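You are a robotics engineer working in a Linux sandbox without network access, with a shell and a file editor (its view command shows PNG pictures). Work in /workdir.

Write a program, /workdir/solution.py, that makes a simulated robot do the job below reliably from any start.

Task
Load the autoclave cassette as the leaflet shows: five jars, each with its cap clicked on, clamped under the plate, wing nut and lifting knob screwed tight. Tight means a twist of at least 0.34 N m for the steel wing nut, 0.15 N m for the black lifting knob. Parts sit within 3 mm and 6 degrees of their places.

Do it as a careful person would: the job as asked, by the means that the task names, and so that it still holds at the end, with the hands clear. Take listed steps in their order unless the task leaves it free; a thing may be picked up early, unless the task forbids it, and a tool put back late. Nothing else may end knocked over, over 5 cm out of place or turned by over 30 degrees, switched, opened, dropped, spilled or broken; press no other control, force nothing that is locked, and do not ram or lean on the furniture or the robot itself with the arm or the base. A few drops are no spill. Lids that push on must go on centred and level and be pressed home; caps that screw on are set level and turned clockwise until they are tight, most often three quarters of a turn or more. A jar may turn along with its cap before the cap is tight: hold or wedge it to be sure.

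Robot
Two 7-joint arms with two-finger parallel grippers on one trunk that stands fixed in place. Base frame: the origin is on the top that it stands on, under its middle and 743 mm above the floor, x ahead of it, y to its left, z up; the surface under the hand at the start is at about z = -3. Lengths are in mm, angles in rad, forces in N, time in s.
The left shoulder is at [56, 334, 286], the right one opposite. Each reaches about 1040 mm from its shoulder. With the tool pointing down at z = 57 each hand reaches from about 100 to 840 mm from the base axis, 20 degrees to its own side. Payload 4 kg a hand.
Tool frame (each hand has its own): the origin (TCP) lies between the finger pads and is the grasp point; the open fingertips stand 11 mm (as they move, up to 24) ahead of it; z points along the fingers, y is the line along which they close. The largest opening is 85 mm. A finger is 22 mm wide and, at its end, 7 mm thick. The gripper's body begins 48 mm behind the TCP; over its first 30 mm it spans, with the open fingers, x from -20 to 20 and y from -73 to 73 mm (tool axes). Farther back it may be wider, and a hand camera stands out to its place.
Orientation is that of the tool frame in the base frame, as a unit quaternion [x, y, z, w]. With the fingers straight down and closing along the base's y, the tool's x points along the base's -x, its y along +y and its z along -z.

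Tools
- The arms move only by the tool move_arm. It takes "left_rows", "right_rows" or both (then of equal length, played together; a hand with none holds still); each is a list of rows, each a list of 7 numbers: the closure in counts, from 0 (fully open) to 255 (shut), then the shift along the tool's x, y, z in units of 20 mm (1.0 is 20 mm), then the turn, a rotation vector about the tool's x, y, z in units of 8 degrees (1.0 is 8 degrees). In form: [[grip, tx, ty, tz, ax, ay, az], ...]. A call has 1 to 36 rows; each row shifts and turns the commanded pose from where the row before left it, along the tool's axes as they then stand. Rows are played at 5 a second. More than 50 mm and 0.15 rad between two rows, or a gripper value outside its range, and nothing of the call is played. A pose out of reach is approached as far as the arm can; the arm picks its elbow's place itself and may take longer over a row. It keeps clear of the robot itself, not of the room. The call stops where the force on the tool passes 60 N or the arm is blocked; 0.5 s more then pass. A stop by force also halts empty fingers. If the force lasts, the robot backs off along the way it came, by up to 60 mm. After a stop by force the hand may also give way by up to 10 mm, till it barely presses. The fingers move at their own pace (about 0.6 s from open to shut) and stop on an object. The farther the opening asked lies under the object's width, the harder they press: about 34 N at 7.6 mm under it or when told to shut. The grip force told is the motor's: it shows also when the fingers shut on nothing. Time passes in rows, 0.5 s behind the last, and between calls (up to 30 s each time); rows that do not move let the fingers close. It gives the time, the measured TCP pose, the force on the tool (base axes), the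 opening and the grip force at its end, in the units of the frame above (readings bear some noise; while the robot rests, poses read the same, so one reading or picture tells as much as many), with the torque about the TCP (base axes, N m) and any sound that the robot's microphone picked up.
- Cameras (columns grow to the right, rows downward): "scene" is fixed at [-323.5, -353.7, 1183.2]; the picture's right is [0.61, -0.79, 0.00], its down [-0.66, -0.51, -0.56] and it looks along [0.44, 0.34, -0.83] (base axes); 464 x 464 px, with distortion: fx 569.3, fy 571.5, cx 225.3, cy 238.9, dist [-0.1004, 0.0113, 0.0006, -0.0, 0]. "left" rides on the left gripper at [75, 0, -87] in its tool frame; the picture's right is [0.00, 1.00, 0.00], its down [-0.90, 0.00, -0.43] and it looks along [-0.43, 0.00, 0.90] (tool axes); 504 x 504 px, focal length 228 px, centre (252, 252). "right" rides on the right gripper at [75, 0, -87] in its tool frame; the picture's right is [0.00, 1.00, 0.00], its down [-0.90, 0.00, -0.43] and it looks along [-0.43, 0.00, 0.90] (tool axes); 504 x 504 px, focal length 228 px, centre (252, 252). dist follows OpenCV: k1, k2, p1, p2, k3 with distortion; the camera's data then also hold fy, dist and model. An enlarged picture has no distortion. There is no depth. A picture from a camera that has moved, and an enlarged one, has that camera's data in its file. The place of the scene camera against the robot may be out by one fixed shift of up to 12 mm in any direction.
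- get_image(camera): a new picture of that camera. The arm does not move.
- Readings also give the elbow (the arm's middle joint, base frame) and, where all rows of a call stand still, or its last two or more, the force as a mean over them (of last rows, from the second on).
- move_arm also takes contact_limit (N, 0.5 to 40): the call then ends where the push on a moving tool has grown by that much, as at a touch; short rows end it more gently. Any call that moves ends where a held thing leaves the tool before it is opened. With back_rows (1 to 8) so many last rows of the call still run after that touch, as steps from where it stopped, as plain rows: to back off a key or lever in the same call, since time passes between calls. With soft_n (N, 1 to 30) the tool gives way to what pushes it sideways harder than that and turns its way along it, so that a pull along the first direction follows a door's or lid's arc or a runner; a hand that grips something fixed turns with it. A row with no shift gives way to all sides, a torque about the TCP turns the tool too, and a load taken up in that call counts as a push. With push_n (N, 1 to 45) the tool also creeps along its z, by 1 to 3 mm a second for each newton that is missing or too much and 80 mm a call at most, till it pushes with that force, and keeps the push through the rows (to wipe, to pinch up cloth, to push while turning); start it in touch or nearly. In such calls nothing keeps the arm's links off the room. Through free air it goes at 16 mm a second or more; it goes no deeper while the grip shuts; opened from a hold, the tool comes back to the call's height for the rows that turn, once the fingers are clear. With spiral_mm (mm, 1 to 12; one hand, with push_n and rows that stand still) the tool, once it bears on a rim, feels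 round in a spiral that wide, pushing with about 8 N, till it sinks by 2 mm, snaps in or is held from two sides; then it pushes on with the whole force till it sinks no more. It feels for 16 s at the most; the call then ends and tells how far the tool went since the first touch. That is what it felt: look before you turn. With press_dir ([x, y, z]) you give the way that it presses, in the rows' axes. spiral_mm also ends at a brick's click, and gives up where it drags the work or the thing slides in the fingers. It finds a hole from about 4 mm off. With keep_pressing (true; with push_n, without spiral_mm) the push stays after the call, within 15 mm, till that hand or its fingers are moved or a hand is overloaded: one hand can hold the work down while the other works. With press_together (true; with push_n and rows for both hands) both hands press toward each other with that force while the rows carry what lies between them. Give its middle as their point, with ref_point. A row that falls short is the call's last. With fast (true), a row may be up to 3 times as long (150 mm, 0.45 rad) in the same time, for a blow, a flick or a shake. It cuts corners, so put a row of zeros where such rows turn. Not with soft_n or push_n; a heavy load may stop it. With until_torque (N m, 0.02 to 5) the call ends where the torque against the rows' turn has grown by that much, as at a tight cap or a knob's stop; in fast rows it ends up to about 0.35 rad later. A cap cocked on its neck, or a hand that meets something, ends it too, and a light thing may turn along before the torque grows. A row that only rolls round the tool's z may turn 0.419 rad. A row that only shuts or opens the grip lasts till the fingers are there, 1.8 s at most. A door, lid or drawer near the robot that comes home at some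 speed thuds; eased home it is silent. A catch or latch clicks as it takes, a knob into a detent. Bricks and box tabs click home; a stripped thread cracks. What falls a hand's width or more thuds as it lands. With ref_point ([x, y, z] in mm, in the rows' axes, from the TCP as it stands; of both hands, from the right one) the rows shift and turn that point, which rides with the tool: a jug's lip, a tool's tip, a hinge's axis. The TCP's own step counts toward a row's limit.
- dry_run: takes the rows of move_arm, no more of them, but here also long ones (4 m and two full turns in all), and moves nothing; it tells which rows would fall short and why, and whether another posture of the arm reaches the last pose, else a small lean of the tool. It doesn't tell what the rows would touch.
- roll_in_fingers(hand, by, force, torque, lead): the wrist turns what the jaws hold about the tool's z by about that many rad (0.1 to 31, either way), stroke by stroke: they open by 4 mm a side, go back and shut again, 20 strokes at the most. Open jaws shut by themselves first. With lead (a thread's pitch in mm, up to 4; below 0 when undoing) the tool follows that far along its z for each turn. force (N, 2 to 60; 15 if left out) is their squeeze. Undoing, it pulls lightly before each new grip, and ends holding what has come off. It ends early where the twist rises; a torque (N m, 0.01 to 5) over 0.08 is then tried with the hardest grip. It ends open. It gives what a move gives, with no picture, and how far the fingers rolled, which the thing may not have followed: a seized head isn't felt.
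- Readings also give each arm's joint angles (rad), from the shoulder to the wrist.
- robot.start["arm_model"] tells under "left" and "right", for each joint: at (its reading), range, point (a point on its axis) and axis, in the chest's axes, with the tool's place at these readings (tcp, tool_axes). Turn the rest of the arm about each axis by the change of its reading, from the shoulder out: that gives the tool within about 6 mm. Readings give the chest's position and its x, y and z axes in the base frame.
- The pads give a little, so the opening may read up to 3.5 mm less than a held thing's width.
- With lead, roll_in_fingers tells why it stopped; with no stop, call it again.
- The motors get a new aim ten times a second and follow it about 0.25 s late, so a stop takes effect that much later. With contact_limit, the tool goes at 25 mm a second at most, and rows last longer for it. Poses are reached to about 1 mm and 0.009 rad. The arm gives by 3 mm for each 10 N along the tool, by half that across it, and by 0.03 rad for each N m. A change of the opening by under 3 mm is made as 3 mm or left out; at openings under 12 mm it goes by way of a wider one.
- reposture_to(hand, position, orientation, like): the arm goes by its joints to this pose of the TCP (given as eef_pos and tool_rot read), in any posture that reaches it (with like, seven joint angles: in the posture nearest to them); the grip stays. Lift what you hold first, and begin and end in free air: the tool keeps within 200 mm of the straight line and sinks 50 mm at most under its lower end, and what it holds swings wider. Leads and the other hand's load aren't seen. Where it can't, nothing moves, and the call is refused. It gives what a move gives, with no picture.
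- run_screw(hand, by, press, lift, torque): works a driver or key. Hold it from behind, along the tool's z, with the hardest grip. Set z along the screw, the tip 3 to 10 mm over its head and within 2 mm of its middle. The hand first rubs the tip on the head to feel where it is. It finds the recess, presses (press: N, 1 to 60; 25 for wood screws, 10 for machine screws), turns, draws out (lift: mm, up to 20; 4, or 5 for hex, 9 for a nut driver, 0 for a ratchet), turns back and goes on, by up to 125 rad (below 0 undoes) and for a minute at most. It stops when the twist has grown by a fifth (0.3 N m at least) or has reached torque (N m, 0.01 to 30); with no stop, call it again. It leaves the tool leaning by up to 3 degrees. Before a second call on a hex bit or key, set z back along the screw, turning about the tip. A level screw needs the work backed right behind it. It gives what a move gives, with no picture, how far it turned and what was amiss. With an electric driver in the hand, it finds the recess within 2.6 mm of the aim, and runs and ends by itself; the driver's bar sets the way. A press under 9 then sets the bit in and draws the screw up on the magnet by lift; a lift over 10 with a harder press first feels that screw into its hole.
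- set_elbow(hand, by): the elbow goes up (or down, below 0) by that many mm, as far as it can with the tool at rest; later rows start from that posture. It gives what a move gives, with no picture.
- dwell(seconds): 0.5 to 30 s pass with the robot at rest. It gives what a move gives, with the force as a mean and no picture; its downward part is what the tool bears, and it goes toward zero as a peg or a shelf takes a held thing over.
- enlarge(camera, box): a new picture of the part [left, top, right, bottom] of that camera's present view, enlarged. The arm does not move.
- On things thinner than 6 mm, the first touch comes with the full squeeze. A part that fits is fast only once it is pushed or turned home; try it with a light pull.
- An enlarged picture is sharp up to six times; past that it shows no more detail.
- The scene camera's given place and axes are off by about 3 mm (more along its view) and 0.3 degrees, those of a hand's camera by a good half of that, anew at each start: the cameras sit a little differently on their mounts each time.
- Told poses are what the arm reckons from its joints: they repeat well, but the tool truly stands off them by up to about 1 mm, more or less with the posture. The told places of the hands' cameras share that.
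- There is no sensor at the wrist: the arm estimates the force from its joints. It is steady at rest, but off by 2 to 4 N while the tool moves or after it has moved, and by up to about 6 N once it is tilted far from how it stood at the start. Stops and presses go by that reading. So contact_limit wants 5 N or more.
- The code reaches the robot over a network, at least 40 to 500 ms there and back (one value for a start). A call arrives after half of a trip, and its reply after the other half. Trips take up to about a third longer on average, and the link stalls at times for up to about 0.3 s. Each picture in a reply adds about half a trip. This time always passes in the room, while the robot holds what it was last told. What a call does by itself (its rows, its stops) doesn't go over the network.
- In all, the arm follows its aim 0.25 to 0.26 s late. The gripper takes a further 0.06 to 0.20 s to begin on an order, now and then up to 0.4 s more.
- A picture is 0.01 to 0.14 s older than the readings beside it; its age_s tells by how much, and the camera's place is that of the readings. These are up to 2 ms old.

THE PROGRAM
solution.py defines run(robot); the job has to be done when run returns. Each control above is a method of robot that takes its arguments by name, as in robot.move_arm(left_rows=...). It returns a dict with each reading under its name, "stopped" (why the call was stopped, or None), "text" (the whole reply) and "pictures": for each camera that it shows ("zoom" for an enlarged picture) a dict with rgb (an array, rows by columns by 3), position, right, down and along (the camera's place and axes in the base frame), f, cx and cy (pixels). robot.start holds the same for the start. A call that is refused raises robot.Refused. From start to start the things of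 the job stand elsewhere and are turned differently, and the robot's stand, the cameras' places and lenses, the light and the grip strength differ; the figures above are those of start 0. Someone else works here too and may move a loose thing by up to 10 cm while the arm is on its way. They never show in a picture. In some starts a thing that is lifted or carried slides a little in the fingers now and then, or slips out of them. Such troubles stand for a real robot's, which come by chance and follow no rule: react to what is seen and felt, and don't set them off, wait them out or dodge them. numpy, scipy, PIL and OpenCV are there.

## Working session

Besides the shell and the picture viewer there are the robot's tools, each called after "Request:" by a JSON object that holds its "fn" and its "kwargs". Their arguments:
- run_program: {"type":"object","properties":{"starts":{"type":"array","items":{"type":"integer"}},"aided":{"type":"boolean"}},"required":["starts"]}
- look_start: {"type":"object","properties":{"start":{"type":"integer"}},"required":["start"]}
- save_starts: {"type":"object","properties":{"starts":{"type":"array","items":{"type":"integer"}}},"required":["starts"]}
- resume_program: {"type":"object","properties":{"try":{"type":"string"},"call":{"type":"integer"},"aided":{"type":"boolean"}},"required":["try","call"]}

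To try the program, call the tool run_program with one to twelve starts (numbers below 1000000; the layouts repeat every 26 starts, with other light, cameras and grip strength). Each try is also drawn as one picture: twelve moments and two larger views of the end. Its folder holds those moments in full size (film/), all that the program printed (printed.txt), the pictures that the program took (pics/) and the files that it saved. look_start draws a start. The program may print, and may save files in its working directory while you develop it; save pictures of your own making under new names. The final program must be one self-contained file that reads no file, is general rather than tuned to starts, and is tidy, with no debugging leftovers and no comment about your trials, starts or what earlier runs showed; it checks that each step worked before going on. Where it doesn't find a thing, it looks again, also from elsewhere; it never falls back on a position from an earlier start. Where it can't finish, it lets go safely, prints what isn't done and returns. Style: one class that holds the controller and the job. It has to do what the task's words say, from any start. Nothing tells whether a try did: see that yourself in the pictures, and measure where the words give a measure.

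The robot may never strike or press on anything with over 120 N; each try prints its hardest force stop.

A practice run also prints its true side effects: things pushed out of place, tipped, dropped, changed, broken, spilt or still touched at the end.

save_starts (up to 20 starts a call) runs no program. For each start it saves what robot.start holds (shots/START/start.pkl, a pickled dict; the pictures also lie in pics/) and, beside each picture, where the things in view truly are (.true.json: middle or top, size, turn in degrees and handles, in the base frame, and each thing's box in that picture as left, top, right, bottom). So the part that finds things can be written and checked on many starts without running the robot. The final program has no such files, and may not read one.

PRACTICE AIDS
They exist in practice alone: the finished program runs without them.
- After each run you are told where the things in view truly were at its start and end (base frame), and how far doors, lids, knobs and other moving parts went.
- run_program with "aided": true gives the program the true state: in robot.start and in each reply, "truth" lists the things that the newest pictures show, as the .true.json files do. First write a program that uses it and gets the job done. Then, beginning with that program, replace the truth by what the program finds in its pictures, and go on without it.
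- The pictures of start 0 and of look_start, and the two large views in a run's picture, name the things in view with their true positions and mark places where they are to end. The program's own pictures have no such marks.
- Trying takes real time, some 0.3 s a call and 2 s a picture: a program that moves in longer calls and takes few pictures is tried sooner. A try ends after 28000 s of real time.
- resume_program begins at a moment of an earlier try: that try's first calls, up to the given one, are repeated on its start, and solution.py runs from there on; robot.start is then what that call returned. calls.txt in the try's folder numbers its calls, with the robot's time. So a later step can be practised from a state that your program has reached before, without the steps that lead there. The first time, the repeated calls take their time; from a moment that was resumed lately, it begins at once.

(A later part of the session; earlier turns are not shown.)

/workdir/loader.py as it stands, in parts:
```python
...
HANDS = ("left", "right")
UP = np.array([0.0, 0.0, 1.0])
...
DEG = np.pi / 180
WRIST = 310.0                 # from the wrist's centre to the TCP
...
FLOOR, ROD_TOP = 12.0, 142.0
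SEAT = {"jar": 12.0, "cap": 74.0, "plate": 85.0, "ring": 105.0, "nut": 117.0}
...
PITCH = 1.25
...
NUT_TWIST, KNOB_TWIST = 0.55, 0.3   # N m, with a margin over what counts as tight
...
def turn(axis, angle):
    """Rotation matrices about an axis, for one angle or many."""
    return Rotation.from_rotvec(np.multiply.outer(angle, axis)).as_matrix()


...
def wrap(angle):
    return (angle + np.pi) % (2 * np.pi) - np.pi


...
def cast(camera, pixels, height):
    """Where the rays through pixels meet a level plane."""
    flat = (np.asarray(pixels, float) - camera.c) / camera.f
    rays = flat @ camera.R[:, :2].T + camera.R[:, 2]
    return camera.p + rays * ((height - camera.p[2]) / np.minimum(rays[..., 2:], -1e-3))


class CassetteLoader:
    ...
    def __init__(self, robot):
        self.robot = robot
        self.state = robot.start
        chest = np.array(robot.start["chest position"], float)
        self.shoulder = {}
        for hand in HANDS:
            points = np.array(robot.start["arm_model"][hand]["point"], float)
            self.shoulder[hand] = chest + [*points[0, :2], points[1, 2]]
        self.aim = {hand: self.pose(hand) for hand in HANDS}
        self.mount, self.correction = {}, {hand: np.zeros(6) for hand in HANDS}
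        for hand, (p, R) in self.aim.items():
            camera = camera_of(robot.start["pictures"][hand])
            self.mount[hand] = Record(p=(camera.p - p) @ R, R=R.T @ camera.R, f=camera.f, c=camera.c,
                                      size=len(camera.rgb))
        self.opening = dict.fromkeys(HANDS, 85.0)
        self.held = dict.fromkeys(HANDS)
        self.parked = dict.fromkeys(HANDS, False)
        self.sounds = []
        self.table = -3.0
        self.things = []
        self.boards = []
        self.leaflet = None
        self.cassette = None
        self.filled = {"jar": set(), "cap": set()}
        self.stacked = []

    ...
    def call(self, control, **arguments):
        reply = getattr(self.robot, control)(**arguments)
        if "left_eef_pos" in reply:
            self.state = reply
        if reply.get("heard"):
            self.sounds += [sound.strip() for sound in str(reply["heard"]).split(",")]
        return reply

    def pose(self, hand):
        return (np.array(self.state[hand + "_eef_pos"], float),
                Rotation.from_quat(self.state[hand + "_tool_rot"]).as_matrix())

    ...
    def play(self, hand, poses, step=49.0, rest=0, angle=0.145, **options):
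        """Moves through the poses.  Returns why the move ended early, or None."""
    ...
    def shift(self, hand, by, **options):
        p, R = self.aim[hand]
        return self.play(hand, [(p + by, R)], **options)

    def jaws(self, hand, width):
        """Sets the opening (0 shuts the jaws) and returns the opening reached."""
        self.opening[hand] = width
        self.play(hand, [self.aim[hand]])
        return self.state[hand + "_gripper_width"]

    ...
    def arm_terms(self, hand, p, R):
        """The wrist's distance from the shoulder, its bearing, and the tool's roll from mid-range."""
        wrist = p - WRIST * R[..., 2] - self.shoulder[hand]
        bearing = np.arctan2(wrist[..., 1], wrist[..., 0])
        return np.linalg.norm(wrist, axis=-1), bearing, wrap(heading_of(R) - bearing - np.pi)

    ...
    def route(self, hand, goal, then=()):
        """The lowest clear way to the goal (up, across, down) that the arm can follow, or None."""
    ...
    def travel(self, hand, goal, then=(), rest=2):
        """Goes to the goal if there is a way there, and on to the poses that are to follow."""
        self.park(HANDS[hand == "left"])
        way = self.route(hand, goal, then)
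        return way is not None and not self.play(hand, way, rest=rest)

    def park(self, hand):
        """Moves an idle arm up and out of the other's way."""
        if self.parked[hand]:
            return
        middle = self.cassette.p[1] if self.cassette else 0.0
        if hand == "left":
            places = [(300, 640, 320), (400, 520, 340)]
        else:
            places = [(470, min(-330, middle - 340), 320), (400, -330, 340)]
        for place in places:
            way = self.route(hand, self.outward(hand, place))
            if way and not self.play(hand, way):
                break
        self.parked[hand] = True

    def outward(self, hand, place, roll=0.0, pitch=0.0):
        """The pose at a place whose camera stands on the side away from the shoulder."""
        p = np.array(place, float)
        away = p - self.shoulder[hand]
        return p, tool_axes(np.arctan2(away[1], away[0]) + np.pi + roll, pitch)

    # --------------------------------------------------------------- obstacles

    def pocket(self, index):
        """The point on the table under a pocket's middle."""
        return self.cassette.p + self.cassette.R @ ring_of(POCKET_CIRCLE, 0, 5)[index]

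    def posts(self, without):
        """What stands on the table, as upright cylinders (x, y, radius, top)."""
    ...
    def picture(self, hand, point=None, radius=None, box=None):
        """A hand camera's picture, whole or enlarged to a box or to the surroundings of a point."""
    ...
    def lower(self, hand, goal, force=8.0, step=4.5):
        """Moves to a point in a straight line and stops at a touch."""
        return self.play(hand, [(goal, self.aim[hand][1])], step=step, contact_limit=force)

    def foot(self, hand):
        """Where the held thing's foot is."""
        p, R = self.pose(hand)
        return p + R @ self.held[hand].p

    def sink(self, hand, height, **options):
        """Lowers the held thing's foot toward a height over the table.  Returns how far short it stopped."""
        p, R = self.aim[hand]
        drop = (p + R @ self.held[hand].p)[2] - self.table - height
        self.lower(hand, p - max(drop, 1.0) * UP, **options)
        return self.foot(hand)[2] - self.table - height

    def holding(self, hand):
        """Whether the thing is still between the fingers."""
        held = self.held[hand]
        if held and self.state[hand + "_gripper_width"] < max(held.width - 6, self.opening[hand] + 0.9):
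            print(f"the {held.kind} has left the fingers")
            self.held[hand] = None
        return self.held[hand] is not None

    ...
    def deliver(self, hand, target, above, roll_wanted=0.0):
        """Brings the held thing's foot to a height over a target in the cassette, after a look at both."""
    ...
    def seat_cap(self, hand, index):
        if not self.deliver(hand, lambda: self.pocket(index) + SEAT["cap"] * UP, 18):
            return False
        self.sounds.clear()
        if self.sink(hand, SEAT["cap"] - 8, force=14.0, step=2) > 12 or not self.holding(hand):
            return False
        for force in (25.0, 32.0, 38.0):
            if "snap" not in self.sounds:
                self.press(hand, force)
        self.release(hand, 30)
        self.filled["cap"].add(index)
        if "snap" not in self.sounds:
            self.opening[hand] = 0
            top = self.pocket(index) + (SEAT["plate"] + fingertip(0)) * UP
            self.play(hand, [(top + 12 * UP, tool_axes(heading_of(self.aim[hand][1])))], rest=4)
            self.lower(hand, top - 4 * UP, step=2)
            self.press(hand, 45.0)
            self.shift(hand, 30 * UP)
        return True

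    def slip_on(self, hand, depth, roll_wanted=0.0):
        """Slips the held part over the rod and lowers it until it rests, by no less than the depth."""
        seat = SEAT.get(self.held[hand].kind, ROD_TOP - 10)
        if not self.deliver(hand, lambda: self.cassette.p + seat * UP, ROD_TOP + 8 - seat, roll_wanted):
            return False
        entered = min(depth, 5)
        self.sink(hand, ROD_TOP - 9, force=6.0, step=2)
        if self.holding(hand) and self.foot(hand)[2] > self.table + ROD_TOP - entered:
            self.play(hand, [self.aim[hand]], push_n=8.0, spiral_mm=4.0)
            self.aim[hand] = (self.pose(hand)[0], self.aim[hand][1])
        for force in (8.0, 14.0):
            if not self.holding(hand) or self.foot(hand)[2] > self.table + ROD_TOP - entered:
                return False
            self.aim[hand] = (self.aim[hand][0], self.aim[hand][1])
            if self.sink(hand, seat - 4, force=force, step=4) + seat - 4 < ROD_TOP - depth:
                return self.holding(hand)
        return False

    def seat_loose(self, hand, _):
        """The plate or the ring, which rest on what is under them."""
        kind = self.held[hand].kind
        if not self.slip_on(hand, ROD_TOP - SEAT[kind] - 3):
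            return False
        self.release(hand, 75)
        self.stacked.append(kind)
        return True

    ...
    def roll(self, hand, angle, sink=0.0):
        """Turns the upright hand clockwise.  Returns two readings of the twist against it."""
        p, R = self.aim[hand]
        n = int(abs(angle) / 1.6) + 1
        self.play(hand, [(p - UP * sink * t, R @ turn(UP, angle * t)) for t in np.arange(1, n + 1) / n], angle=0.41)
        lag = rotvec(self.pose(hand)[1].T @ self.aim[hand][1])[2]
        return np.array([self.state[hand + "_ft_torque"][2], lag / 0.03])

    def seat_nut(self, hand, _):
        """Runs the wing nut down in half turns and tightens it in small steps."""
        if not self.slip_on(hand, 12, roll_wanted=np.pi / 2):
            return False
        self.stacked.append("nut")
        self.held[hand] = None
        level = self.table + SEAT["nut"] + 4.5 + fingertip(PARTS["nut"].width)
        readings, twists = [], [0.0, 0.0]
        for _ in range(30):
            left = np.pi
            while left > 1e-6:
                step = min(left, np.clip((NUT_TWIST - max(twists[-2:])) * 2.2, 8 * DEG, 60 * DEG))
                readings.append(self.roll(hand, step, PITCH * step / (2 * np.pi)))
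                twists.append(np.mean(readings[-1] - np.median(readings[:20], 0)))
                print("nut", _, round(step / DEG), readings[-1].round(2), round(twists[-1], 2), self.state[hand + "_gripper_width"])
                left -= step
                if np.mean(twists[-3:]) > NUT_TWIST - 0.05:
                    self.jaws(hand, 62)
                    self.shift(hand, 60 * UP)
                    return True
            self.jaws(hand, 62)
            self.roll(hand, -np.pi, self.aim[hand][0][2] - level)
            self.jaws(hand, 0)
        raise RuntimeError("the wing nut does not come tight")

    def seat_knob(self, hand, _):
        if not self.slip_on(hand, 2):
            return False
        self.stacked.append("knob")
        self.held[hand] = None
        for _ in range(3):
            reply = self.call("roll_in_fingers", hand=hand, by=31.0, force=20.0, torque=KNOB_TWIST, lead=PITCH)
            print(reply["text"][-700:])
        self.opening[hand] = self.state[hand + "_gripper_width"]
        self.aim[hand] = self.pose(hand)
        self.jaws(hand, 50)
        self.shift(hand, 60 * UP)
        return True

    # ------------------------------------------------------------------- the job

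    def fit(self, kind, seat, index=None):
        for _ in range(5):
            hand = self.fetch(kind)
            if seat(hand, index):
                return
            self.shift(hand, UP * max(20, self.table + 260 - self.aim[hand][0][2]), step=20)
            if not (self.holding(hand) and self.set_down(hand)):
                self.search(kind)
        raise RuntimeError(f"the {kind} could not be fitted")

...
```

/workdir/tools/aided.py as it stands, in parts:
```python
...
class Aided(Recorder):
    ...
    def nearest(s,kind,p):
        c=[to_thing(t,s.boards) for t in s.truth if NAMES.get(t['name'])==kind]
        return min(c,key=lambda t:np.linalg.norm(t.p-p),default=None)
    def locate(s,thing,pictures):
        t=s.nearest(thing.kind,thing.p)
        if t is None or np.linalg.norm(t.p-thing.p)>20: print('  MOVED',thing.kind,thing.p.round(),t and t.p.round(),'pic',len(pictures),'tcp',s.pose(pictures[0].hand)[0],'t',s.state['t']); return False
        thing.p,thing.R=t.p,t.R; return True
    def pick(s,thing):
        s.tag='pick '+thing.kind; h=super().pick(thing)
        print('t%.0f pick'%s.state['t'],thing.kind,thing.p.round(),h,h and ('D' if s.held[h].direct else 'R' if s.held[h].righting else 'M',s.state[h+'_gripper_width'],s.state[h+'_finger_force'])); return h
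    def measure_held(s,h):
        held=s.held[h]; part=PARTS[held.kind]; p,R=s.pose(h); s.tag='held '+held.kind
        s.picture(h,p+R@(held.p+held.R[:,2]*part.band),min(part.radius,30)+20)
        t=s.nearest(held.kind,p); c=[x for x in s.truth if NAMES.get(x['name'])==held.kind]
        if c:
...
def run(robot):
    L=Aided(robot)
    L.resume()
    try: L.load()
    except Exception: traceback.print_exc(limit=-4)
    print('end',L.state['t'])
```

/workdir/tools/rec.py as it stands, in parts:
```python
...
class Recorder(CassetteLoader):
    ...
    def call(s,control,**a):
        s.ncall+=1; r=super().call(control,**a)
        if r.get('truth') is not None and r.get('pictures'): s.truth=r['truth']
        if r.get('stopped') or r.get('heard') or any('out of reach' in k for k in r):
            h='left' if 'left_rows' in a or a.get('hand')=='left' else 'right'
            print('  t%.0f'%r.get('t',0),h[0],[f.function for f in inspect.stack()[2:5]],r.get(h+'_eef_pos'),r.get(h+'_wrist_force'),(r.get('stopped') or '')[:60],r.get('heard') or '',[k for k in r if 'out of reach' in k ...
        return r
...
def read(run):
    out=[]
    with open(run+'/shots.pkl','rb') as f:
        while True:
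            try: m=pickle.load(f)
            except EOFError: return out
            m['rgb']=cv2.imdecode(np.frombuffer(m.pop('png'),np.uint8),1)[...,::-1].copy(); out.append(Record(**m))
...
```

```bash
cd /workdir && python3 - <<'E'
s=open('loader.py').read()
s=s.replace('''        self.park(HANDS[hand == "left"])
        way = self.route(hand, goal, then)
        return way is not None and not self.play(hand, way, rest=rest)
''','''        self.park(HANDS[hand == "left"])
        return self.follow(hand, self.route(hand, goal, then), rest)

    def follow(self, hand, way, rest=0):
        """Plays a route in legs, between which the elbow is kept up."""
        if way is None:
            return False
        legs = np.array_split(np.arange(len(way)), len(way) // 24 + 1)
        for leg in legs:
            if self.play(hand, [way[i] for i in leg], rest=rest * (leg is legs[-1])):
                self.knocks += self.holding(hand) or "left the tool" not in self.state["text"]
                if self.knocks > 4:
                    raise RuntimeError("the arm keeps meeting something on its way")
                return False
            self.raise_elbow(hand)
        return True

    def swivel(self, hand):
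        """How far the elbow has swung from its highest place round the line from shoulder to wrist."""
        p, R = self.pose(hand)
        line = p - WRIST * R[:, 2] - self.shoulder[hand]
        side = np.cross(UP, line)
        elbow = self.state[hand + "_elbow"] - self.shoulder[hand]
        return np.arctan2(elbow @ side * np.linalg.norm(line), elbow @ np.cross(line, side))

    def raise_elbow(self, hand):
        if abs(self.swivel(hand)) > 28 * DEG:
            try:
                self.call("set_elbow", hand=hand, by=300)
            except self.robot.Refused:
                pass
''')
s=s.replace('''            way = self.route(hand, self.outward(hand, place))
            if way and not self.play(hand, way):
                break''','''            if self.follow(hand, self.route(hand, self.outward(hand, place))):
                break''')
s=s.replace("        self.sounds = []\n","        self.sounds = []\n        self.knocks = 0\n")
a=s.index('    def slip_on('); b=s.index('    def seat_loose(')
s=s[:a]+'''    def height(self, hand):
        """The height of the held thing's foot over the table."""
        return self.foot(hand)[2] - self.table

    def caught(self, hand, lift=6.0):
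        """Pulls lightly and tells whether the held part stays where it is."""
        return bool(self.lower(hand, self.aim[hand][0] + lift * UP, force=8.0, step=max(1.0, lift / 15)))

    def feel_for_rod(self, hand):
        R = self.aim[hand][1]
        self.play(hand, [self.aim[hand]], push_n=8.0, spiral_mm=4.0, press_dir=(-UP @ R).tolist())
        print(self.state["text"][:300])
        self.aim[hand] = (self.pose(hand)[0], R)

    def slip_on(self, hand, depth, roll_wanted=0.0):
        """Slips the held part over the rod and lowers it until it rests, by no less than the depth."""
        seat = SEAT[self.held[hand].kind]
        if not self.deliver(hand, lambda: self.cassette.p + seat * UP, ROD_TOP + 8 - seat, roll_wanted):
            return False
        self.sink(hand, ROD_TOP - 9, force=6.0, step=2)
        if self.holding(hand) and self.height(hand) > ROD_TOP - 5:
            self.feel_for_rod(hand)
        for force in (8.0, 14.0):
            if not self.holding(hand) or self.height(hand) > ROD_TOP - 4:
                return False
            self.sink(hand, seat - 4, force=force, step=4)
            if self.height(hand) < ROD_TOP - depth:
                return self.holding(hand)
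        return False

'''+s[b:]
a=s.index('    def seat_knob('); b=s.index('    # ------------------------------------------------------------------- the job')
s=s[:a]+'''    def seat_knob(self, hand, _):
        if not self.deliver(hand, lambda: self.cassette.p + ROD_TOP * UP, 8, np.pi / 2):
            return False
        self.sink(hand, ROD_TOP - 6, force=6.0, step=1.5)
        print("knob at", self.height(hand))
        self.roll(hand, np.pi, 1.5)
        print("knob at", self.height(hand), self.state[hand + "_wrist_force"])
        if not self.caught(hand):
            return False
        print("caught at", self.height(hand))
        self.stacked.append("knob")
        self.held[hand] = None
        reply = self.call("roll_in_fingers", hand=hand, by=31.0, force=20.0, torque=KNOB_TWIST, lead=PITCH)
        print(reply["t"], {k: v for k, v in reply.items() if k not in ("text", "truth") and not k.startswith(("left_", "right_", "chest"))}, self.pose(hand)[0])
        self.opening[hand] = self.state[hand + "_gripper_width"]
        self.aim[hand] = self.pose(hand)
        self.jaws(hand, 50)
        self.shift(hand, 60 * UP)
        return True

'''+s[b:]
s=s.replace('''            self.shift(hand, UP * max(20, self.table + 260 - self.aim[hand][0][2]), step=20)
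''','''            if self.caught(hand, 30.0) and self.holding(hand):
                raise RuntimeError(f"the {kind} is stuck short of its place")
            self.shift(hand, UP * max(5, self.table + 230 - self.aim[hand][0][2]), step=20, rest=2)
''')
s=s.replace("for force in (25.0, 32.0, 38.0):","for force in (27.0, 38.0):")
s=s.replace("8 * DEG, 60 * DEG))","8 * DEG, (60 if _ < 11 else 20) * DEG))").replace('''                print("nut", _,''','''                if _ > 10: print("nut", _,''')
open('loader.py','w').write(s)

s=open('tools/rec.py').read()
s=s.replace("(r.get('stopped') or '')[:60]","(r.get('stopped') or '')[:30 if 'changed' in (r.get('stopped') or '') else 200]")
s=s.replace('''        return r
    def save''','''        if control in('move_arm','set_elbow') or control=='dry_run' and 'every row' not in r['text']:
            h='left' if 'left_rows' in a or a.get('hand')=='left' else 'right'; p,R=s.pose(h); t=s.arm_terms(h,p,R)
            print(s.ncall,'t%.1f'%s.state['t'],h[0],control,len(a.get(h+'_rows',[])),'/'.join(f.function for f in inspect.stack()[2:5]),*([r['text'][:160].replace('\\n',' ')] if control=='dry_run' else [p,'tilt%.0f d%.0f b%.0f roll%.0f sw%.0f'%(np.degrees(np.arccos(min(1,-R[2,2]))),t[0],t[1]/DEG,t[2]/DEG,s.swivel(h)/DEG),r[h+'_elbow'],r[h+'_joint angles']]),file=open('moves.txt','a'))
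        return r
    def save''')
open('tools/rec.py','w').write(s)
s=open('tools/aided.py').read()
s=s.replace('''        t=s.nearest(thing.kind,thing.p)
''','''        t=s.nearest(thing.kind,thing.p)
        if t and t.kind=='knob' and 70<t.tilt<110:
            c=pictures[-1]; mid=t.p+17*t.R[:,2]; f=cv2.GaussianBlur(c.rgb,(0,0),1.5).astype(float); v,u=np.nonzero((f[...,0]>1.7*f[...,2]+12)&(f[...,1]>1.3*f[...,2])); P=cast(c,np.c_[u,v],mid[2])-mid; P=P[np.linalg.norm(P,axis=1)<22]
            if len(P)>30:
                d=-P.mean(0); a0=np.arctan2(t.R[1,2],t.R[0,2]); a=np.arctan2(d[1],d[0]); print('  knob dir: truth %.0f seen %.0f'%(a0/DEG,a/DEG))
                if abs(wrap(a-a0))>.35: t.R=turn(UP,a-a0)@t.R
            else: t.R=thing.R
            t.p=mid-17*t.R[:,2]
            if np.linalg.norm(thing.p+17*thing.R[:,2]-mid)<20: thing.p=t.p
''')
s=s.replace("    print('end',L.state['t'])","""    print('end',L.state['t'])
    L.tag='final'; h='left' if L.parked['right'] else 'right'; L.picture(h,L.cassette.p+130*UP,60)""")
open('tools/aided.py','w').write(s)
E
python3 -c "
import sys; sys.path.insert(0,'/workdir/tools'); import aided"
```

```text
(no output)
```

Request:
{"fn": "run_program", "kwargs": {"starts": [30,33,38,43], "aided": true}}

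```text
start 30: the program ran to its end; ended at 829 s after 607 calls; force stops 0; side effects: none; picture: runs/021_start30/film.png
truly, at the start (base frame, mm): steel cassette base middle [334.0, 74.0, 64.0], turned -77.0 degrees; squash paste jar middle [320.0, 411.0, 36.0], turned -77.0 degrees; squash paste jar middle [54.0, 448.0, 28.0], turned -111.0 degrees; squash paste jar middle [347.0, 330.0, 36.0], turned -26.0 degrees; squash paste jar middle [283.0, 498.0, 28.0], turned -156.0 degrees; squash paste jar middle [256.0, 377.0, 36.0], turned -2.0 degrees; clamping plate middle [449.0, -230.0, 11.0], turned -76.0 degrees; red buffer ring middle [165.0, -135.0, -1.0], turned -27.0 degrees; gold press-on cap middle [239.0, 238.0, 7.0], turned 126.0 degrees; gold press-on cap middle [541.0, 66.0, -1.0], turned 29.0 degrees; gold press-on cap middle [132.0, 35.0, -1.0], turned -41.0 degrees; gold press-on cap middle [136.0, 127.0, -1.0], turned -69.0 degrees; steel wing nut middle [310.0, -74.0, 3.0], turned 164.0 degrees; black lifting knob middle [311.0, -217.0, 15.0], turned -22.0 degrees; cassette leaflet middle [562.0, 403.0, 125.0], turned -77.0 degrees; cassette parts board middle [400.0, -243.0, -3.0], turned -76.0 degrees
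truly, at the end (base frame, mm): steel cassette base middle [334.0, 74.0, 64.0], turned -82.0 degrees; squash paste jar middle [324.0, 14.0, 40.0], turned 158.0 degrees; squash paste jar middle [309.0, 129.0, 40.0], turned 63.0 degrees; squash paste jar middle [387.0, 47.0, 40.0], turned -7.0 degrees; squash paste jar middle [275.0, 66.0, 40.0], turned 108.0 degrees; squash paste jar middle [378.0, 116.0, 40.0], turned 41.0 degrees; clamping plate middle [335.0, 74.0, 88.0], turned -69.0 degrees; red buffer ring middle [335.0, 75.0, 104.0], turned 3.0 degrees; gold press-on cap middle [388.0, 47.0, 72.0], turned 85.0 degrees; gold press-on cap middle [275.0, 66.0, 72.0], turned 78.0 degrees; gold press-on cap middle [309.0, 129.0, 72.0], turned 74.0 degrees; gold press-on cap middle [324.0, 15.0, 72.0], turned -106.0 degrees; gold press-on cap middle [378.0, 116.0, 72.0], turned -98.0 degrees; steel wing nut middle [334.0, 74.0, 120.0], turned 85.0 degrees; black lifting knob middle [334.0, 74.0, 148.0], turned 106.0 degrees; pink balsam middle [549.0, -528.0, 229.0], turned 103.0 degrees
truly, parts that move: radio volume knob turns from 0 (shut) to 270 (open) degrees: 0 at the start, 0 to 0 on the way, 0 at the end; radio tuning knob turns from 0 (shut) to 270 (open) degrees: 0 at the start, 0 to 0 on the way, 0 at the end

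start 33: the program ran to its end; ended at 1235 s after 861 calls; force stops 0; side effects: none; picture: runs/021_start33/film.png
truly, at the start (base frame, mm): steel cassette base middle [372.0, -52.0, 71.0], turned -79.0 degrees; squash paste jar middle [49.0, 96.0, 35.0], turned -175.0 degrees; squash paste jar middle [461.0, 206.0, 43.0], turned -147.0 degrees; squash paste jar middle [291.0, 80.0, 43.0], turned 96.0 degrees; squash paste jar middle [218.0, 326.0, 35.0], turned 174.0 degrees; squash paste jar middle [381.0, 176.0, 43.0], turned 62.0 degrees; clamping plate middle [453.0, -316.0, 18.0], turned -71.0 degrees; red buffer ring middle [388.0, -490.0, 6.0], turned -65.0 degrees; gold press-on cap middle [546.0, -26.0, 5.0], turned -99.0 degrees; gold press-on cap middle [356.0, 418.0, 5.0], turned 15.0 degrees; gold press-on cap middle [188.0, 37.0, 9.0], turned 46.0 degrees; gold press-on cap middle [185.0, -120.0, 5.0], turned 95.0 degrees; steel wing nut middle [307.0, -453.0, 18.0], turned -45.0 degrees; black lifting knob middle [249.0, -216.0, 14.0], turned 39.0 degrees; cassette leaflet middle [603.0, 279.0, 132.0], turned -80.0 degrees; cassette parts board middle [420.0, -328.0, 4.0], turned -80.0 degrees
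truly, at the end (base frame, mm): steel cassette base middle [372.0, -52.0, 71.0], turned -79.0 degrees; squash paste jar middle [414.0, -10.0, 46.0], turned -158.0 degrees; squash paste jar middle [427.0, -79.0, 46.0], turned -117.0 degrees; squash paste jar middle [344.0, -1.0, 46.0], turned -152.0 degrees; squash paste jar middle [365.0, -113.0, 46.0], turned -10.0 degrees; clamping plate middle [372.0, -52.0, 95.0], turned -33.0 degrees; red buffer ring middle [372.0, -52.0, 111.0], turned 20.0 degrees; gold press-on cap middle [427.0, -79.0, 79.0], turned -48.0 degrees; gold press-on cap middle [344.0, -1.0, 79.0], turned -9.0 degrees; gold press-on cap middle [365.0, -113.0, 79.0], turned 95.0 degrees; steel wing nut middle [372.0, -52.0, 127.0], turned 58.0 degrees; black lifting knob middle [372.0, -52.0, 155.0], turned 157.0 degrees; pink balsam middle [552.0, -650.0, 236.0], turned 100.0 degrees; cassette parts board middle [420.0, -328.0, 4.0], turned -80.0 degrees; paste jar board middle [325.0, 193.0, 4.0], turned -80.0 degrees; red geranium middle [715.0, -617.0, 257.0], turned 100.0 degrees

start 38: the program ran to its end; ended at 524 s after 395 calls; force stops 0; side effects: ac jar1 on the floor; picture: runs/021_start38/film.png
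truly, at the start (base frame, mm): steel cassette base middle [359.0, 136.0, 68.0], turned -91.0 degrees; squash paste jar middle [440.0, 355.0, 40.0], turned 155.0 degrees; squash paste jar middle [406.0, 573.0, 32.0], turned -50.0 degrees; squash paste jar middle [204.0, 575.0, 32.0], turned -83.0 degrees; squash paste jar middle [381.0, 462.0, 40.0], turned -144.0 degrees; squash paste jar middle [363.0, 312.0, 40.0], turned 99.0 degrees; clamping plate middle [422.0, -276.0, 15.0], turned 81.0 degrees; red buffer ring middle [157.0, -50.0, 3.0], turned 119.0 degrees; gold press-on cap middle [518.0, 84.0, 3.0], turned 95.0 degrees; gold press-on cap middle [213.0, 377.0, 11.0], turned -58.0 degrees; gold press-on cap middle [165.0, 467.0, 8.0], turned 132.0 degrees; gold press-on cap middle [175.0, 275.0, 8.0], turned 1.0 degrees; gold press-on cap middle [305.0, 420.0, 11.0], turned 100.0 degrees; steel wing nut middle [189.0, 5.0, 8.0], turned 20.0 degrees; black lifting knob middle [144.0, -235.0, 11.0], turned 49.0 degrees; cassette leaflet middle [603.0, 430.0, 130.0], turned -84.0 degrees
truly, at the end (base frame, mm): steel cassette base middle [359.0, 136.0, 68.0], turned -91.0 degrees; squash paste jar middle [340.0, 78.0, 44.0], turned 76.0 degrees; squash paste jar middle [408.0, 99.0, 44.0], turned -149.0 degrees; squash paste jar middle [300.0, 137.0, 44.0], turned 124.0 degrees; squash paste jar middle [409.0, 170.0, 44.0], turned -39.0 degrees; clamping plate middle [422.0, -276.0, 15.0], turned 81.0 degrees; red buffer ring middle [157.0, -50.0, 3.0], turned 119.0 degrees; gold press-on cap middle [518.0, 84.0, 3.0], turned 95.0 degrees; gold press-on cap middle [213.0, 377.0, 11.0], turned -58.0 degrees; gold press-on cap middle [165.0, 467.0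, 8.0], turned 132.0 degrees; gold press-on cap middle [175.0, 275.0, 8.0], turned 1.0 degrees; gold press-on cap middle [305.0, 420.0, 11.0], turned 100.0 degrees; steel wing nut middle [189.0, 5.0, 8.0], turned 20.0 degrees; black lifting knob middle [144.0, -235.0, 11.0], turned 49.0 degrees; pink balsam middle [471.0, -485.0, 233.0], turned 95.0 degrees; red geranium middle [636.0, -467.0, 255.0], turned 95.0 degrees
truly, parts that move: radio volume knob turns from 0 (shut) to 270 (open) degrees: 0 at the start, 0 to 0 on the way, 0 at the end; radio tuning knob turns from 0 (shut) to 270 (open) degrees: 0 at the start, 0 to 0 on the way, 0 at the end

start 43: the program ran to its end; ended at 707 s after 547 calls; force stops 0; side effects: none; picture: runs/021_start43/film.png
truly, at the start (base frame, mm): steel cassette base middle [336.0, 83.0, 64.0], turned -103.0 degrees; squash paste jar middle [475.0, 378.0, 36.0], turned 5.0 degrees; squash paste jar middle [203.0, 311.0, 28.0], turned -118.0 degrees; squash paste jar middle [513.0, 536.0, 28.0], turned 117.0 degrees; squash paste jar middle [412.0, 550.0, 28.0], turned 27.0 degrees; squash paste jar middle [155.0, 463.0, 28.0], turned 69.0 degrees; clamping plate middle [334.0, -252.0, 11.0], turned 154.0 degrees; red buffer ring middle [141.0, 0.0, -1.0], turned 46.0 degrees; gold press-on cap middle [390.0, 245.0, 5.0], turned 92.0 degrees; gold press-on cap middle [159.0, 221.0, -1.0], turned -32.0 degrees; gold press-on cap middle [300.0, 521.0, 3.0], turned 160.0 degrees; gold press-on cap middle [272.0, 384.0, 7.0], turned -95.0 degrees; gold press-on cap middle [125.0, 129.0, -1.0], turned -7.0 degrees; steel wing nut middle [202.0, -97.0, 11.0], turned 88.0 degrees; black lifting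 knob middle [63.0, -206.0, 7.0], turned 66.0 degrees; cassette leaflet middle [651.0, 326.0, 125.0], turned -99.0 degrees
truly, at the end (base frame, mm):
```

```bash
cd /workdir; for d in runs/021*; do echo "=== $d"; grep -v "released \(jar\|cap\).* 0$\|pick \(jar\|cap\).*'D'" $d/log.txt | cut -c1-420; grep -v "the force on th\|changed\|^.\{0,150\}hand): *\(snap\)\? *$" $d/stops.txt | grep -v "'lower'\|'press'" | cut -c1-330; done
```

```text
=== runs/021_start30
touch right 140.97
touch left 140.57
['j', 'j', 'j', 'j', 'j', 'p', 'r', 'c', 'c', 'c', 'c', 'c', 'n', 'k'] 1 False
t214 pick jar [ 54. 448.  -7.] left ('R', 50.9, 32.5)
the jaws stopped at 44.5 mm on the cap
t384 pick cap [133. 261.  -2.] None None
t416 pick cap [132. 260.  -2.] left ('R', 51.5, 33.0)
  in hand [-4.3  1.4  0.7] tilt 16 mine 13
t482 pick plate [ 449. -230.    1.] left ('D', 33.6, 33.0)
t498 released plate [335.   73.5  84.8] true-mine [0.  0.5 0.2] 0
t512 pick ring [ 165. -135.   -7.] left ('D', 24.3, 6.6)
t526 released ring [334.4  74.5 105.6] true-mine [ 0.6  0.5 -0.6] 0
t541 pick nut [310. -74.  -8.] left ('D', 17.9, 33.4)
nut 11 20 [-0.02 -0.  ] 0.02 17.9
nut 11 20 [-0.02 -0.07] -0.02 17.9
nut 11 20 [ 0.04 -0.2 ] -0.05 17.9
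nut 11 20 [ 0.03 -0.07] 0.01 17.9
nut 11 20 [ 0.02 -0.28] -0.1 17.9
nut 11 20 [ 0.04 -0.21] -0.06 17.9
nut 11 20 [-0.01  0.04] 0.04 17.9
nut 11 20 [0.07 0.05] 0.09 17.9
nut 11 20 [0.18 0.08] 0.16 17.9
nut 12 20 [0.06 0.13] 0.12 17.6
nut 12 20 [0.37 0.27] 0.35 16.6
nut 12 20 [0.51 0.27] 0.42 17.3
nut 12 16 [0.63 0.64] 0.67 17.3
nut 12 8 [0.21 0.11] 0.19 17.6
nut 12 8 [0.4  0.24] 0.35 17.6
nut 12 20 [0.41 0.14] 0.3 17.3
nut 12 20 [0.28 0.15] 0.25 17.3
nut 12 20 [0.43 0.44] 0.46 17.3
nut 12 11 [0.54 0.55] 0.57 17.3
nut 12 8 [0.84 0.67] 0.78 17.6
  knob dir: truth -14 seen 168
  knob dir: truth -14 seen 175
t712 pick knob [ 327. -223.   15.] left ('R', 28.2, 32.9)
  in hand [0.5 1.1 1.3] tilt 90 mine 90
t725 released knob [ 304.7 -166.5    7.1] true-mine [ 1.3 -2.5  0.9] 0
t742 pick knob [ 306. -169.    1.] left ('D', 28.2, 32.5)
knob at 142.61102802286433
knob at 142.20799199764897 [3.6, 1.0, 1.8]
caught at 142.2079864791342
826.8 {'stopped': None, 't': 826.8, 'fingers rolled': 15.359, 'strokes': 6, 'pictures': {}} [334.1  74.3 175.8]
end 829.0
  t36 r ['follow', 'travel', 'calib'] [334.3, 74.4, 293.5] [0.8, 0.1, -0.4]   ['right hand out of reach, approached as far as the arm can']
  t681 l ['roll', 'seat_nut', 'fit'] [333.8, 74.4, 136.7] [-1.3, 1.7, 3.0]  pop, pop 
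  t682 l ['roll', 'seat_nut', 'fit'] [333.9, 74.4, 136.7] [0.5, -0.6, 1.9]  snap, snap 
  t684 l ['roll', 'seat_nut', 'fit'] [333.9, 74.4, 136.6] [-0.8, 0.4, 3.1]  pop 
  t685 l ['roll', 'seat_nut', 'fit'] [333.9, 74.3, 136.5] [0.2, 0.6, 3.1]  snap, pop 
  t687 l ['roll', 'seat_nut', 'fit'] [333.5, 74.2, 136.5] [2.6, 1.2, 4.3]  pop, snap 
  t688 l ['jaws', 'seat_nut', 'fit'] [333.8, 73.4, 137.0] [1.9, 0.0, 1.8]  snap 
  t695 l ['follow', 'travel', 'approach'] [296.1, -106.5, 99.3] [0.0, 0.2, 1.1]   ['left hand out of reach, approached as far as the arm can']
  t719 l ['follow', 'travel', 'set_down'] [314.5, -161.1, 68.7] [2.1, -0.1, 0.3]   ['left hand out of reach, approached as far as the arm can']
  t731 l ['follow', 'travel', 'approach'] [237.5, -147.2, 136.2] [1.2, 0.6, 1.8]   ['left hand out of reach, approached as far as the arm can']
  t754 l ['roll', 'seat_knob', 'fit'] [334.0, 74.4, 177.0] [3.6, 1.0, 1.8]   ['left hand out of reach, approached as far as the arm can']
=== runs/021_start33
touch right 141.17
touch left 140.57
['j', 'j', 'j', 'j', 'j', 'p', 'r', 'c', 'c', 'c', 'c', 'c', 'n', 'k'] 1 True
  in hand [ 1.9 -0.8  0.1] tilt 0 mine 0
the jaws stopped at 0.0 mm on the jar
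t208 pick jar [218. 326.   0.] None None
  in hand [0.8 0.8 1.8] tilt 0 mine 0
  in hand [2.2 1.  6. ] tilt 3 mine 0
the jar has left the fingers
t272 pick jar [311. 117.   8.] None None
t311 pick jar [401.  68.  33.] right ('R', 49.9, 89.6)
t320 released jar [307.1 148.9  13.2] true-mine [-29.8 -19.   29.8] 180
  MOVED jar [307. 149.  13.] [277. 130.  43.] pic 1 tcp [320.3  80.  182.9] t 323.9
t324 pick jar [307. 149.  13.] None None
t358 pick jar [277. 130.  43.] left ('R', 50.9, 89.9)
t368 released jar [464.8 117.5  -1.8] true-mine [-35.7  -0.5  34.8] 90
  MOVED jar [465. 117.  -2.] [429. 117.  33.] pic 1 tcp [395.9 107.3 167.7] t 372.1
t372 pick jar [465. 117.  -2.] None None
t415 pick jar [429. 117.  33.] left ('M', 50.4, 90.3)
t423 released jar [359.7 189.6  32.2] true-mine [-0.1 -4.5  0.8] 90
t440 pick jar [360. 185.  33.] left ('R', 50.9, 88.8)
  in hand [ 0.5  0.1 -0.7] tilt 15 mine 0
  in hand [-0.1  0.4  0.4] tilt 14 mine 1
press 27.0 [314.1 -64.7  97.7] [-2.7, 5.9, 27.7] []
press 38.0 [313.7 -64.2  96.8] [-3.4, 8.0, 38.3] ['snap']
press 27.0 [ 364.4 -112.4   97.6] [-4.0, 6.2, 26.9] ['snap']
press 27.0 [427.1 -79.   98.5] [-2.3, 5.0, 27.6] []
press 38.0 [426.8 -78.8  97.5] [-5.9, 7.3, 34.4] ['snap']
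press 27.0 [413.7  -9.1  96.7] [-4.1, 5.3, 27.2] ['snap']
press 27.0 [344.1  -1.4 101.3] [-0.5, 2.7, 28.2] []
press 38.0 [344.2  -1.2  99.9] [-4.0, 7.9, 38.4] ['snap']
t700 pick plate [ 453. -316.    8.] right ('D', 33.6, 90.9)
t715 released plate [371.8 -51.8  86.9] true-mine [-0.8 -0.2 -1.9] 0
t733 pick ring [ 388. -490.    0.] right ('D', 23.7, 13.7)
t750 released ring [371.8 -51.6 104.4] true-mine [ 0.2 -0.4  0.6] 0
t767 pick nut [ 307. -453.    8.] right ('D', 17.9, 90.6)
  in hand [ 1.6 -0.6  0. ] tilt 0 mine 0
nut 11 20 [0.06 0.18] 0.07 17.9
nut 11 20 [0.05 0.08] 0.02 17.9
nut 11 20 [0.   0.01] -0.05 17.9
nut 11 20 [0.01 0.02] -0.04 17.9
nut 11 20 [ 0.04 -0.09] -0.07 17.9
nut 11 20 [0.   0.06] -0.02 17.9
nut 11 20 [0.08 0.13] 0.05 17.9
nut 11 20 [0.04 0.07] 0.0 17.9
nut 11 20 [0.04 0.13] 0.03 17.9
nut 12 20 [0.17 0.24] 0.15 17.9
nut 12 20 [0.19 0.23] 0.16 17.9
nut 12 20 [0.43 0.33] 0.33 17.9
nut 12 20 [0.62 0.59] 0.55 17.9
nut 12 8 [0.38 0.52] 0.4 17.6
nut 12 8 [0.3  0.42] 0.31 16.8
nut 12 19 [0.75 0.75] 0.7 16.8
nut 12 8 [0.86 0.97] 0.87 16.8
  knob dir: truth 129 seen -137
  knob dir: truth 129 seen -137
t963 pick knob [ 261. -204.   14.] left ('M', 28.5, 91.3)
t972 released knob [204.2  40.3  13. ] true-mine [ -7.  -32.3   1. ] 90
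  knob dir: truth 70 seen -107
t986 pick knob [208.  40.  14.] left ('R', 27.2, 90.8)
t999 released knob [204.2  40.3   7.1] true-mine [-14.5 -89.1   9.9] 180
  MOVED knob [204.  40.   7.] [190. -49.  17.] pic 1 tcp [228.4 105.1 143.7] t 1002.1
t1002 pick knob [204.  40.   7.] None None
the jaws stopped at 12.5 mm on the knob
t1043 pick knob [190. -49.  17.] None None
t1081 pick knob [180. -53.  17.] left ('M', 28.0, 90.6)
t1088 released knob [203.4  40.3  24.7] true-mine [0.2 0.3 0.3] 180
t1104 pick knob [204.  41.  25.] left ('R', 26.9, 90.4)
t1114 released knob [251.8 109.1   4.2] true-mine [ -8.3 -15.5  17.8] 90
  knob dir: truth 52 seen 51
  knob dir: truth 52 seen 42
t1130 pick knob [244.  94.  22.] left ('R', 27.2, 90.5)
t1140 released knob [301.1 179.2   7.4] true-mine [-0.1  0.8  0.6] 0
t1153 pick knob [301. 180.   8.] left ('D', 28.0, 90.3)
knob at 141.39890538450513
knob at 140.69948738735602 [0.7, 0.2, 2.7]
caught at 140.69920633897908
1232.5 {'stopped': None, 't': 1232.5, 'fingers rolled': 14.661, 'strokes': 6, 'pictures': {}} [371.9 -52.9 179.2]
end 1234.6
  t37 r ['follow', 'travel', 'calib'] [372.1, -52.1, 300.0] [0.4, 0.9, 0.1]   ['right hand out of reach, approached as far as the arm can']
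  t66 l ['follow', 'travel', 'calib'] [372.7, -51.6, 185.3] [0.5, -0.6, -1.5]   ['left hand out of reach, approached as far as the arm can']
  t196 r ['follow', 'travel', 'approach'] [246.5, 263.0, 169.8] [0.7, 1.1, -1.5]   ['right hand out of reach, approached as far as the arm can']
  t272 l ['pick', 'pick', 'fetch'] [311.2, 116.4, 163.9] [0.1, -0.6, -0.6] stopped in row 5 (left hand): the held thing left the tool; the commanded pose is now the measured one  
  t335 r ['follow', 'park', 'travel'] [470.8, -392.2, 320.6] [0.0, 1.8, -0.4]   ['right hand out of reach, approached as far as the arm can']
  t348 l ['follow', 'travel', 'hover'] [360.8, 188.8, 107.0] [0.3, -0.7, -0.4]   ['left hand out of reach, approached as far as the arm can']
  t378 l ['follow', 'park', 'travel'] [300.8, 639.2, 319.2] [-0.5, 0.6, -0.8]   ['left hand out of reach, approached as far as the arm can']
  t384 r ['follow', 'travel', 'search'] [251.2, -109.3, 330.8] [0.9, 0.3, 0.1]   ['right hand out of reach, approached as far as the arm can']
  t391 r ['follow', 'park', 'travel'] [470.3, -391.9, 319.6] [0.7, 0.6, -0.4]   ['right hand out of reach, approached as far as the arm can']
  t397 l ['follow', 'travel', 'search'] [460.0, 330.1, 329.4] [0.3, 0.4, 0.0]   ['left hand out of reach, approached as far as the arm can']
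  t402 l ['follow', 'travel', 'search'] [290.4, 130.0, 329.3] [0.4, 0.3, -0.6]   ['left hand out of reach, approached as far as the arm can']
  t427 l ['follow', 'travel', 'approach'] [392.1, 184.0, 169.0] [-0.5, -0.6, -0.5]   ['left hand out of reach, approached as far as the arm can']
  t431 l ['follow', 'travel', 'hover'] [439.5, 171.2, 112.9] [1.4, 1.7, -0.6]   ['left hand out of reach, approached as far as the arm can']
  t457 l ['follow', 'travel', 'approach'] [396.3, 103.9, 176.9] [0.1, 1.3, 0.6]   ['left hand out of reach, approached as far as the arm can']
  t473 l ['follow', 'travel', '<genexpr>'] [303.7, 75.3, 233.5] [0.0, 0.9, -2.3]   ['left hand out of reach, approached as far as the arm can']
  t487 l ['follow', 'travel', 'approach'] [128.6, 41.9, 125.9] [1.0, -0.4, -0.2]   ['left hand out of reach, approached as far as the arm can']
  t554 l ['follow', 'travel', 'hover'] [185.5, -120.1, 90.0] [-0.1, -0.1, -0.5]   ['left hand out of reach, approached as far as the arm can']
  t597 l ['follow', 'travel', '<genexpr>'] [348.3, -39.7, 189.6] [-0.5, 0.5, -0.8]   ['left hand out of reach, approached as far as the arm can']
  t615 l ['follow', 'travel', 'approach'] [499.9, 29.0, 104.2] [0.3, 0.5, -0.8]   ['left hand out of reach, approached as far as the arm can']
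  t618 l ['follow', 'travel', 'hover'] [545.8, -26.0, 91.4] [-0.7, -0.1, -0.4]   ['left hand out of reach, approached as far as the arm can']
  t621 l ['follow', 'travel', 'hover'] [545.8, -25.9, 91.2] [-0.7, 0.0, -0.4]   ['left hand out of reach, approached as far as the arm can']
  t648 l ['follow', 'travel', 'approach'] [123.6, -44.6, 116.3] [-0.3, -0.3, -1.2]   ['left hand out of reach, approached as far as the arm can']
  t651 l ['follow', 'travel', 'hover'] [116.8, 10.9, 89.4] [-0.7, -0.4, -1.6]   ['left hand out of reach, approached as far as the arm can']
  t665 l ['follow', 'travel', '<genexpr>'] [295.3, 63.7, 190.8] [0.0, 0.2, 0.0]   ['left hand out of reach, approached as far as the arm can']
  t689 r ['follow', 'travel', 'approach'] [386.8, -291.9, 131.3] [-0.3, 0.9, -0.2]   ['right hand out of reach, approached as far as the arm can']
  t692 r ['follow', 'travel', 'hover'] [452.5, -316.1, 106.3] [0.9, 1.2, -0.7]   ['right hand out of reach, approached as far as the arm can']
  t704 r ['follow', 'travel', '<genexpr>'] [236.3, -107.0, 193.2] [0.3, 0.6, -2.9]   ['right hand out of reach, approached as far as the arm can']
  t720 r ['follow', 'travel', 'approach'] [373.7, -406.1, 107.3] [0.8, 2.1, -1.0]   ['right hand out of reach, approached as far as the arm can']
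  t724 r ['follow', 'travel', 'hover'] [386.4, -478.2, 94.4] [0.9, 2.0, 0.2]   ['right hand out of reach, approached as far as the arm can']
  t726 r ['follow', 'travel', 'hover'] [386.3, -478.2, 94.3] [0.9, 2.0, 0.1]   ['right hand out of reach, approached as far as the arm can']
  t739 r ['follow', 'travel', '<genexpr>'] [297.3, -56.8, 193.2] [0.8, 1.5, -0.6]   ['right hand out of reach, approached as far as the arm can']
  t755 r ['follow', 'travel', 'approach'] [257.0, -403.7, 134.8] [0.7, 2.4, -0.7]   ['right hand out of reach, approached as far as the arm can']
  t759 r ['follow', 'travel', 'hover'] [306.8, -453.0, 109.8] [0.4, 1.6, 0.4]   ['right hand out of reach, approached as far as the arm can']
  t784 r ['roll', 'seat_nut', 'fit'] [371.6, -52.2, 151.5] [-2.5, 0.1, -2.4]   ['right hand out of reach, approached as far as the arm can']
  t939 r ['follow', 'park', 'travel'] [471.8, -391.6, 319.5] [0.4, 1.9, -1.1]   ['right hand out of reach, approached as far as the arm can']
  t950 l ['follow', 'travel', 'approach'] [159.8, -108.6, 38.1] [1.7, 0.9, 0.1]   ['left hand out of reach, approached as far as the arm can']
  t976 l ['follow', 'travel', 'approach'] [193.6, 2.7, 146.9] [1.8, 0.3, 1.7]   ['left hand out of reach, approached as far as the arm can']
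  t993 l ['follow', 'travel', 'set_down'] [212.6, 53.1, 66.9] [0.1, 0.2, -3.0]   ['left hand out of reach, approached as far as the arm can']
  t1014 r ['follow', 'travel', 'search'] [251.2, -110.6, 327.9] [0.2, 1.2, 0.0]   ['right hand out of reach, approached as far as the arm can']
  t1022 r ['follow', 'park', 'travel'] [469.3, -391.2, 320.1] [-0.2, 1.4, 1.0]   ['right hand out of reach, approached as far as the arm can']
  t1053 r ['follow', 'travel', 'search'] [249.3, -109.7, 329.8] [0.6, 0.3, 0.2]   ['right hand out of reach, approached as far as the arm can']
  t1060 r ['follow', 'park', 'travel'] [469.4, -390.8, 320.5] [0.0, 1.2, 0.9]   ['right hand out of reach, approached as far as the arm can']
  t1093 l ['follow', 'travel', 'approach'] [297.6, 160.8, 51.4] [1.3, -0.1, -1.6]   ['left hand out of reach, approached as far as the arm can']
  t1160 l ['follow', 'travel', '<genexpr>'] [314.6, -100.0, 204.9] [0.0, 0.1, -0.2]   ['left hand out of reach, approached as far as the arm can']
=== runs/021_start38
touch right 141.37
touch left 141.37
['j', 'j', 'j', 'j', 'j', 'p', 'r', 'c', 'c', 'c', 'c', 'c', 'n', 'k'] 1 False
  in hand [-0.8 -1.6  7.5] tilt 6 mine 1
the jar has left the fingers
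  MOVED jar [300. 639. 240.] [204. 575.  -3.] pic 1 tcp [233.8 615.7 408.7] t 204.7
t205 pick jar [300. 639. 240.] None None
no way to the jar
t282 pick jar [  73.  865. -717.] None None
no way to the jar
t302 pick jar [  73.  865. -717.] None None
no way to the jar
t321 pick jar [  73.  865. -717.] None None
no way to the jar
t342 pick jar [  73.  865. -717.] None None
no way to the jar
t361 pick jar [  73.  865. -717.] None None
no way to the jar
t382 pick jar [  73.  865. -717.] None None
no way to the jar
t402 pick jar [  73.  865. -717.] None None
no way to the jar
t422 pick jar [  73.  865. -717.] None None
no way to the jar
t442 pick jar [  73.  865. -717.] None None
no way to the jar
t464 pick jar [  73.  865. -717.] None None
no way to the jar
t484 pick jar [  73.  865. -717.] None None
no way to the jar
t503 pick jar [  73.  865. -717.] None None
Traceback (most recent call last):
  File "/workdir/loader.py", line 844, in load
    self.fit(kind, seat, index)
    ~~~~~~~~^^^^^^^^^^^^^^^^^^^
  File "/workdir/tools/rec.py", line 25, in fit
    s.save(kind); return super().fit(kind,*a)
                         ~~~~~~~~~~~^^^^^^^^^
  File "/workdir/loader.py", line 829, in fit
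    hand = self.fetch(kind)
  File "/workdir/loader.py", line 669, in fetch
    raise RuntimeError(f"no {kind} could be picked up")
RuntimeError: no jar could be picked up
end 523.6
  t166 l ['follow', 'travel', 'search'] [460.4, 330.5, 330.2] [0.3, -0.1, -0.4]  thud, thud 
  t449 l ['follow', 'park', 'travel'] [301.3, 639.3, 319.9] [0.0, 0.5, -0.7]   ['left hand out of reach, approached as far as the arm can']
=== runs/021_start43
touch right 141.57
touch left 141.17
['j', 'j', 'j', 'j', 'j', 'p', 'r', 'c', 'c', 'c', 'c', 'c', 'n', 'k'] 1 False
  in hand [0.6 0.6 7.4] tilt 1 mine 0
  in hand [-0.1  0.6  3.3] tilt 0 mine 0
press 27.0 [278.1  98.2  90.7] [-6.4, -6.3, 28.2] []
press 38.0 [277.9  97.9  86.1] [-5.5, -7.1, 36.3] ['snap']
press 27.0 [304.9  31.9  90.2] [-2.8, -3.7, 25.7] ['snap']
the jaws stopped at 44.0 mm on the cap
t337 pick cap [390. 244.  -1.] None None
  in hand [ 0.3  1.  -1.9] tilt 30 mine 0
the cap has left the fingers
press 27.0 [391.5 105.9  90.6] [-2.1, 1.1, 27.6] ['snap']
t452 pick cap [468.  62.  -1.] left ('M', 52.4, 67.4)
t460 released cap [455.2 233.4  21.4] true-mine [ -0.3  -4.5 -11.4] 169
t473 pick cap [455. 229.   3.] left ('R', 52.8, 67.3)
t481 released cap [456.2 233.5  22. ] true-mine [ -1.6  -6.4 -11. ] 168
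the cap has left the fingers
t504 pick cap [455. 227.   4.] None None
the jaws stopped at 44.0 mm on the cap
t535 pick cap [461. 220.   4.] None None
Traceback (most recent call last):
  File "/workdir/loader.py", line 844, in load
    self.fit(kind, seat, index)
    ~~~~~~~~^^^^^^^^^^^^^^^^^^^
  File "/workdir/tools/rec.py", line 25, in fit
    s.save(kind); return super().fit(kind,*a)
                         ~~~~~~~~~~~^^^^^^^^^
  File "/workdir/loader.py", line 829, in fit
    hand = self.fetch(kind)
  File "/workdir/loader.py", line 669, in fetch
    raise RuntimeError(f"no {kind} could be picked up")
RuntimeError: no cap could be picked up
end 706.7
  t488 l ['follow', 'park', 'travel'] [299.4, 640.0, 319.3] [0.0, -0.9, -2.2]   ['left hand out of reach, approached as far as the arm can']
  t504 r ['pick', 'pick', 'fetch'] [426.8, 221.1, 44.1] [2.6, -1.1, -2.1] stopped in row 3 (right hand): the held thing left the tool; the commanded pose is now the measured one  
  t533 l ['jaws', 'pick', 'pick'] [451.4, 216.4, 25.4] [0.8, -0.7, 1.9] stopped in row 1 (left hand): the held thing left the tool; the commanded pose is now the measured one  
  t542 l ['follow', 'park', 'travel'] [298.6, 640.5, 319.8] [0.1, 0.6, -1.5]   ['left hand out of reach, approached as far as the arm can']
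  t565 l ['follow', 'park', 'travel'] [299.8, 639.4, 319.4] [1.1, -1.7, -2.7]   ['left hand out of reach, approached as far as the arm can']
```

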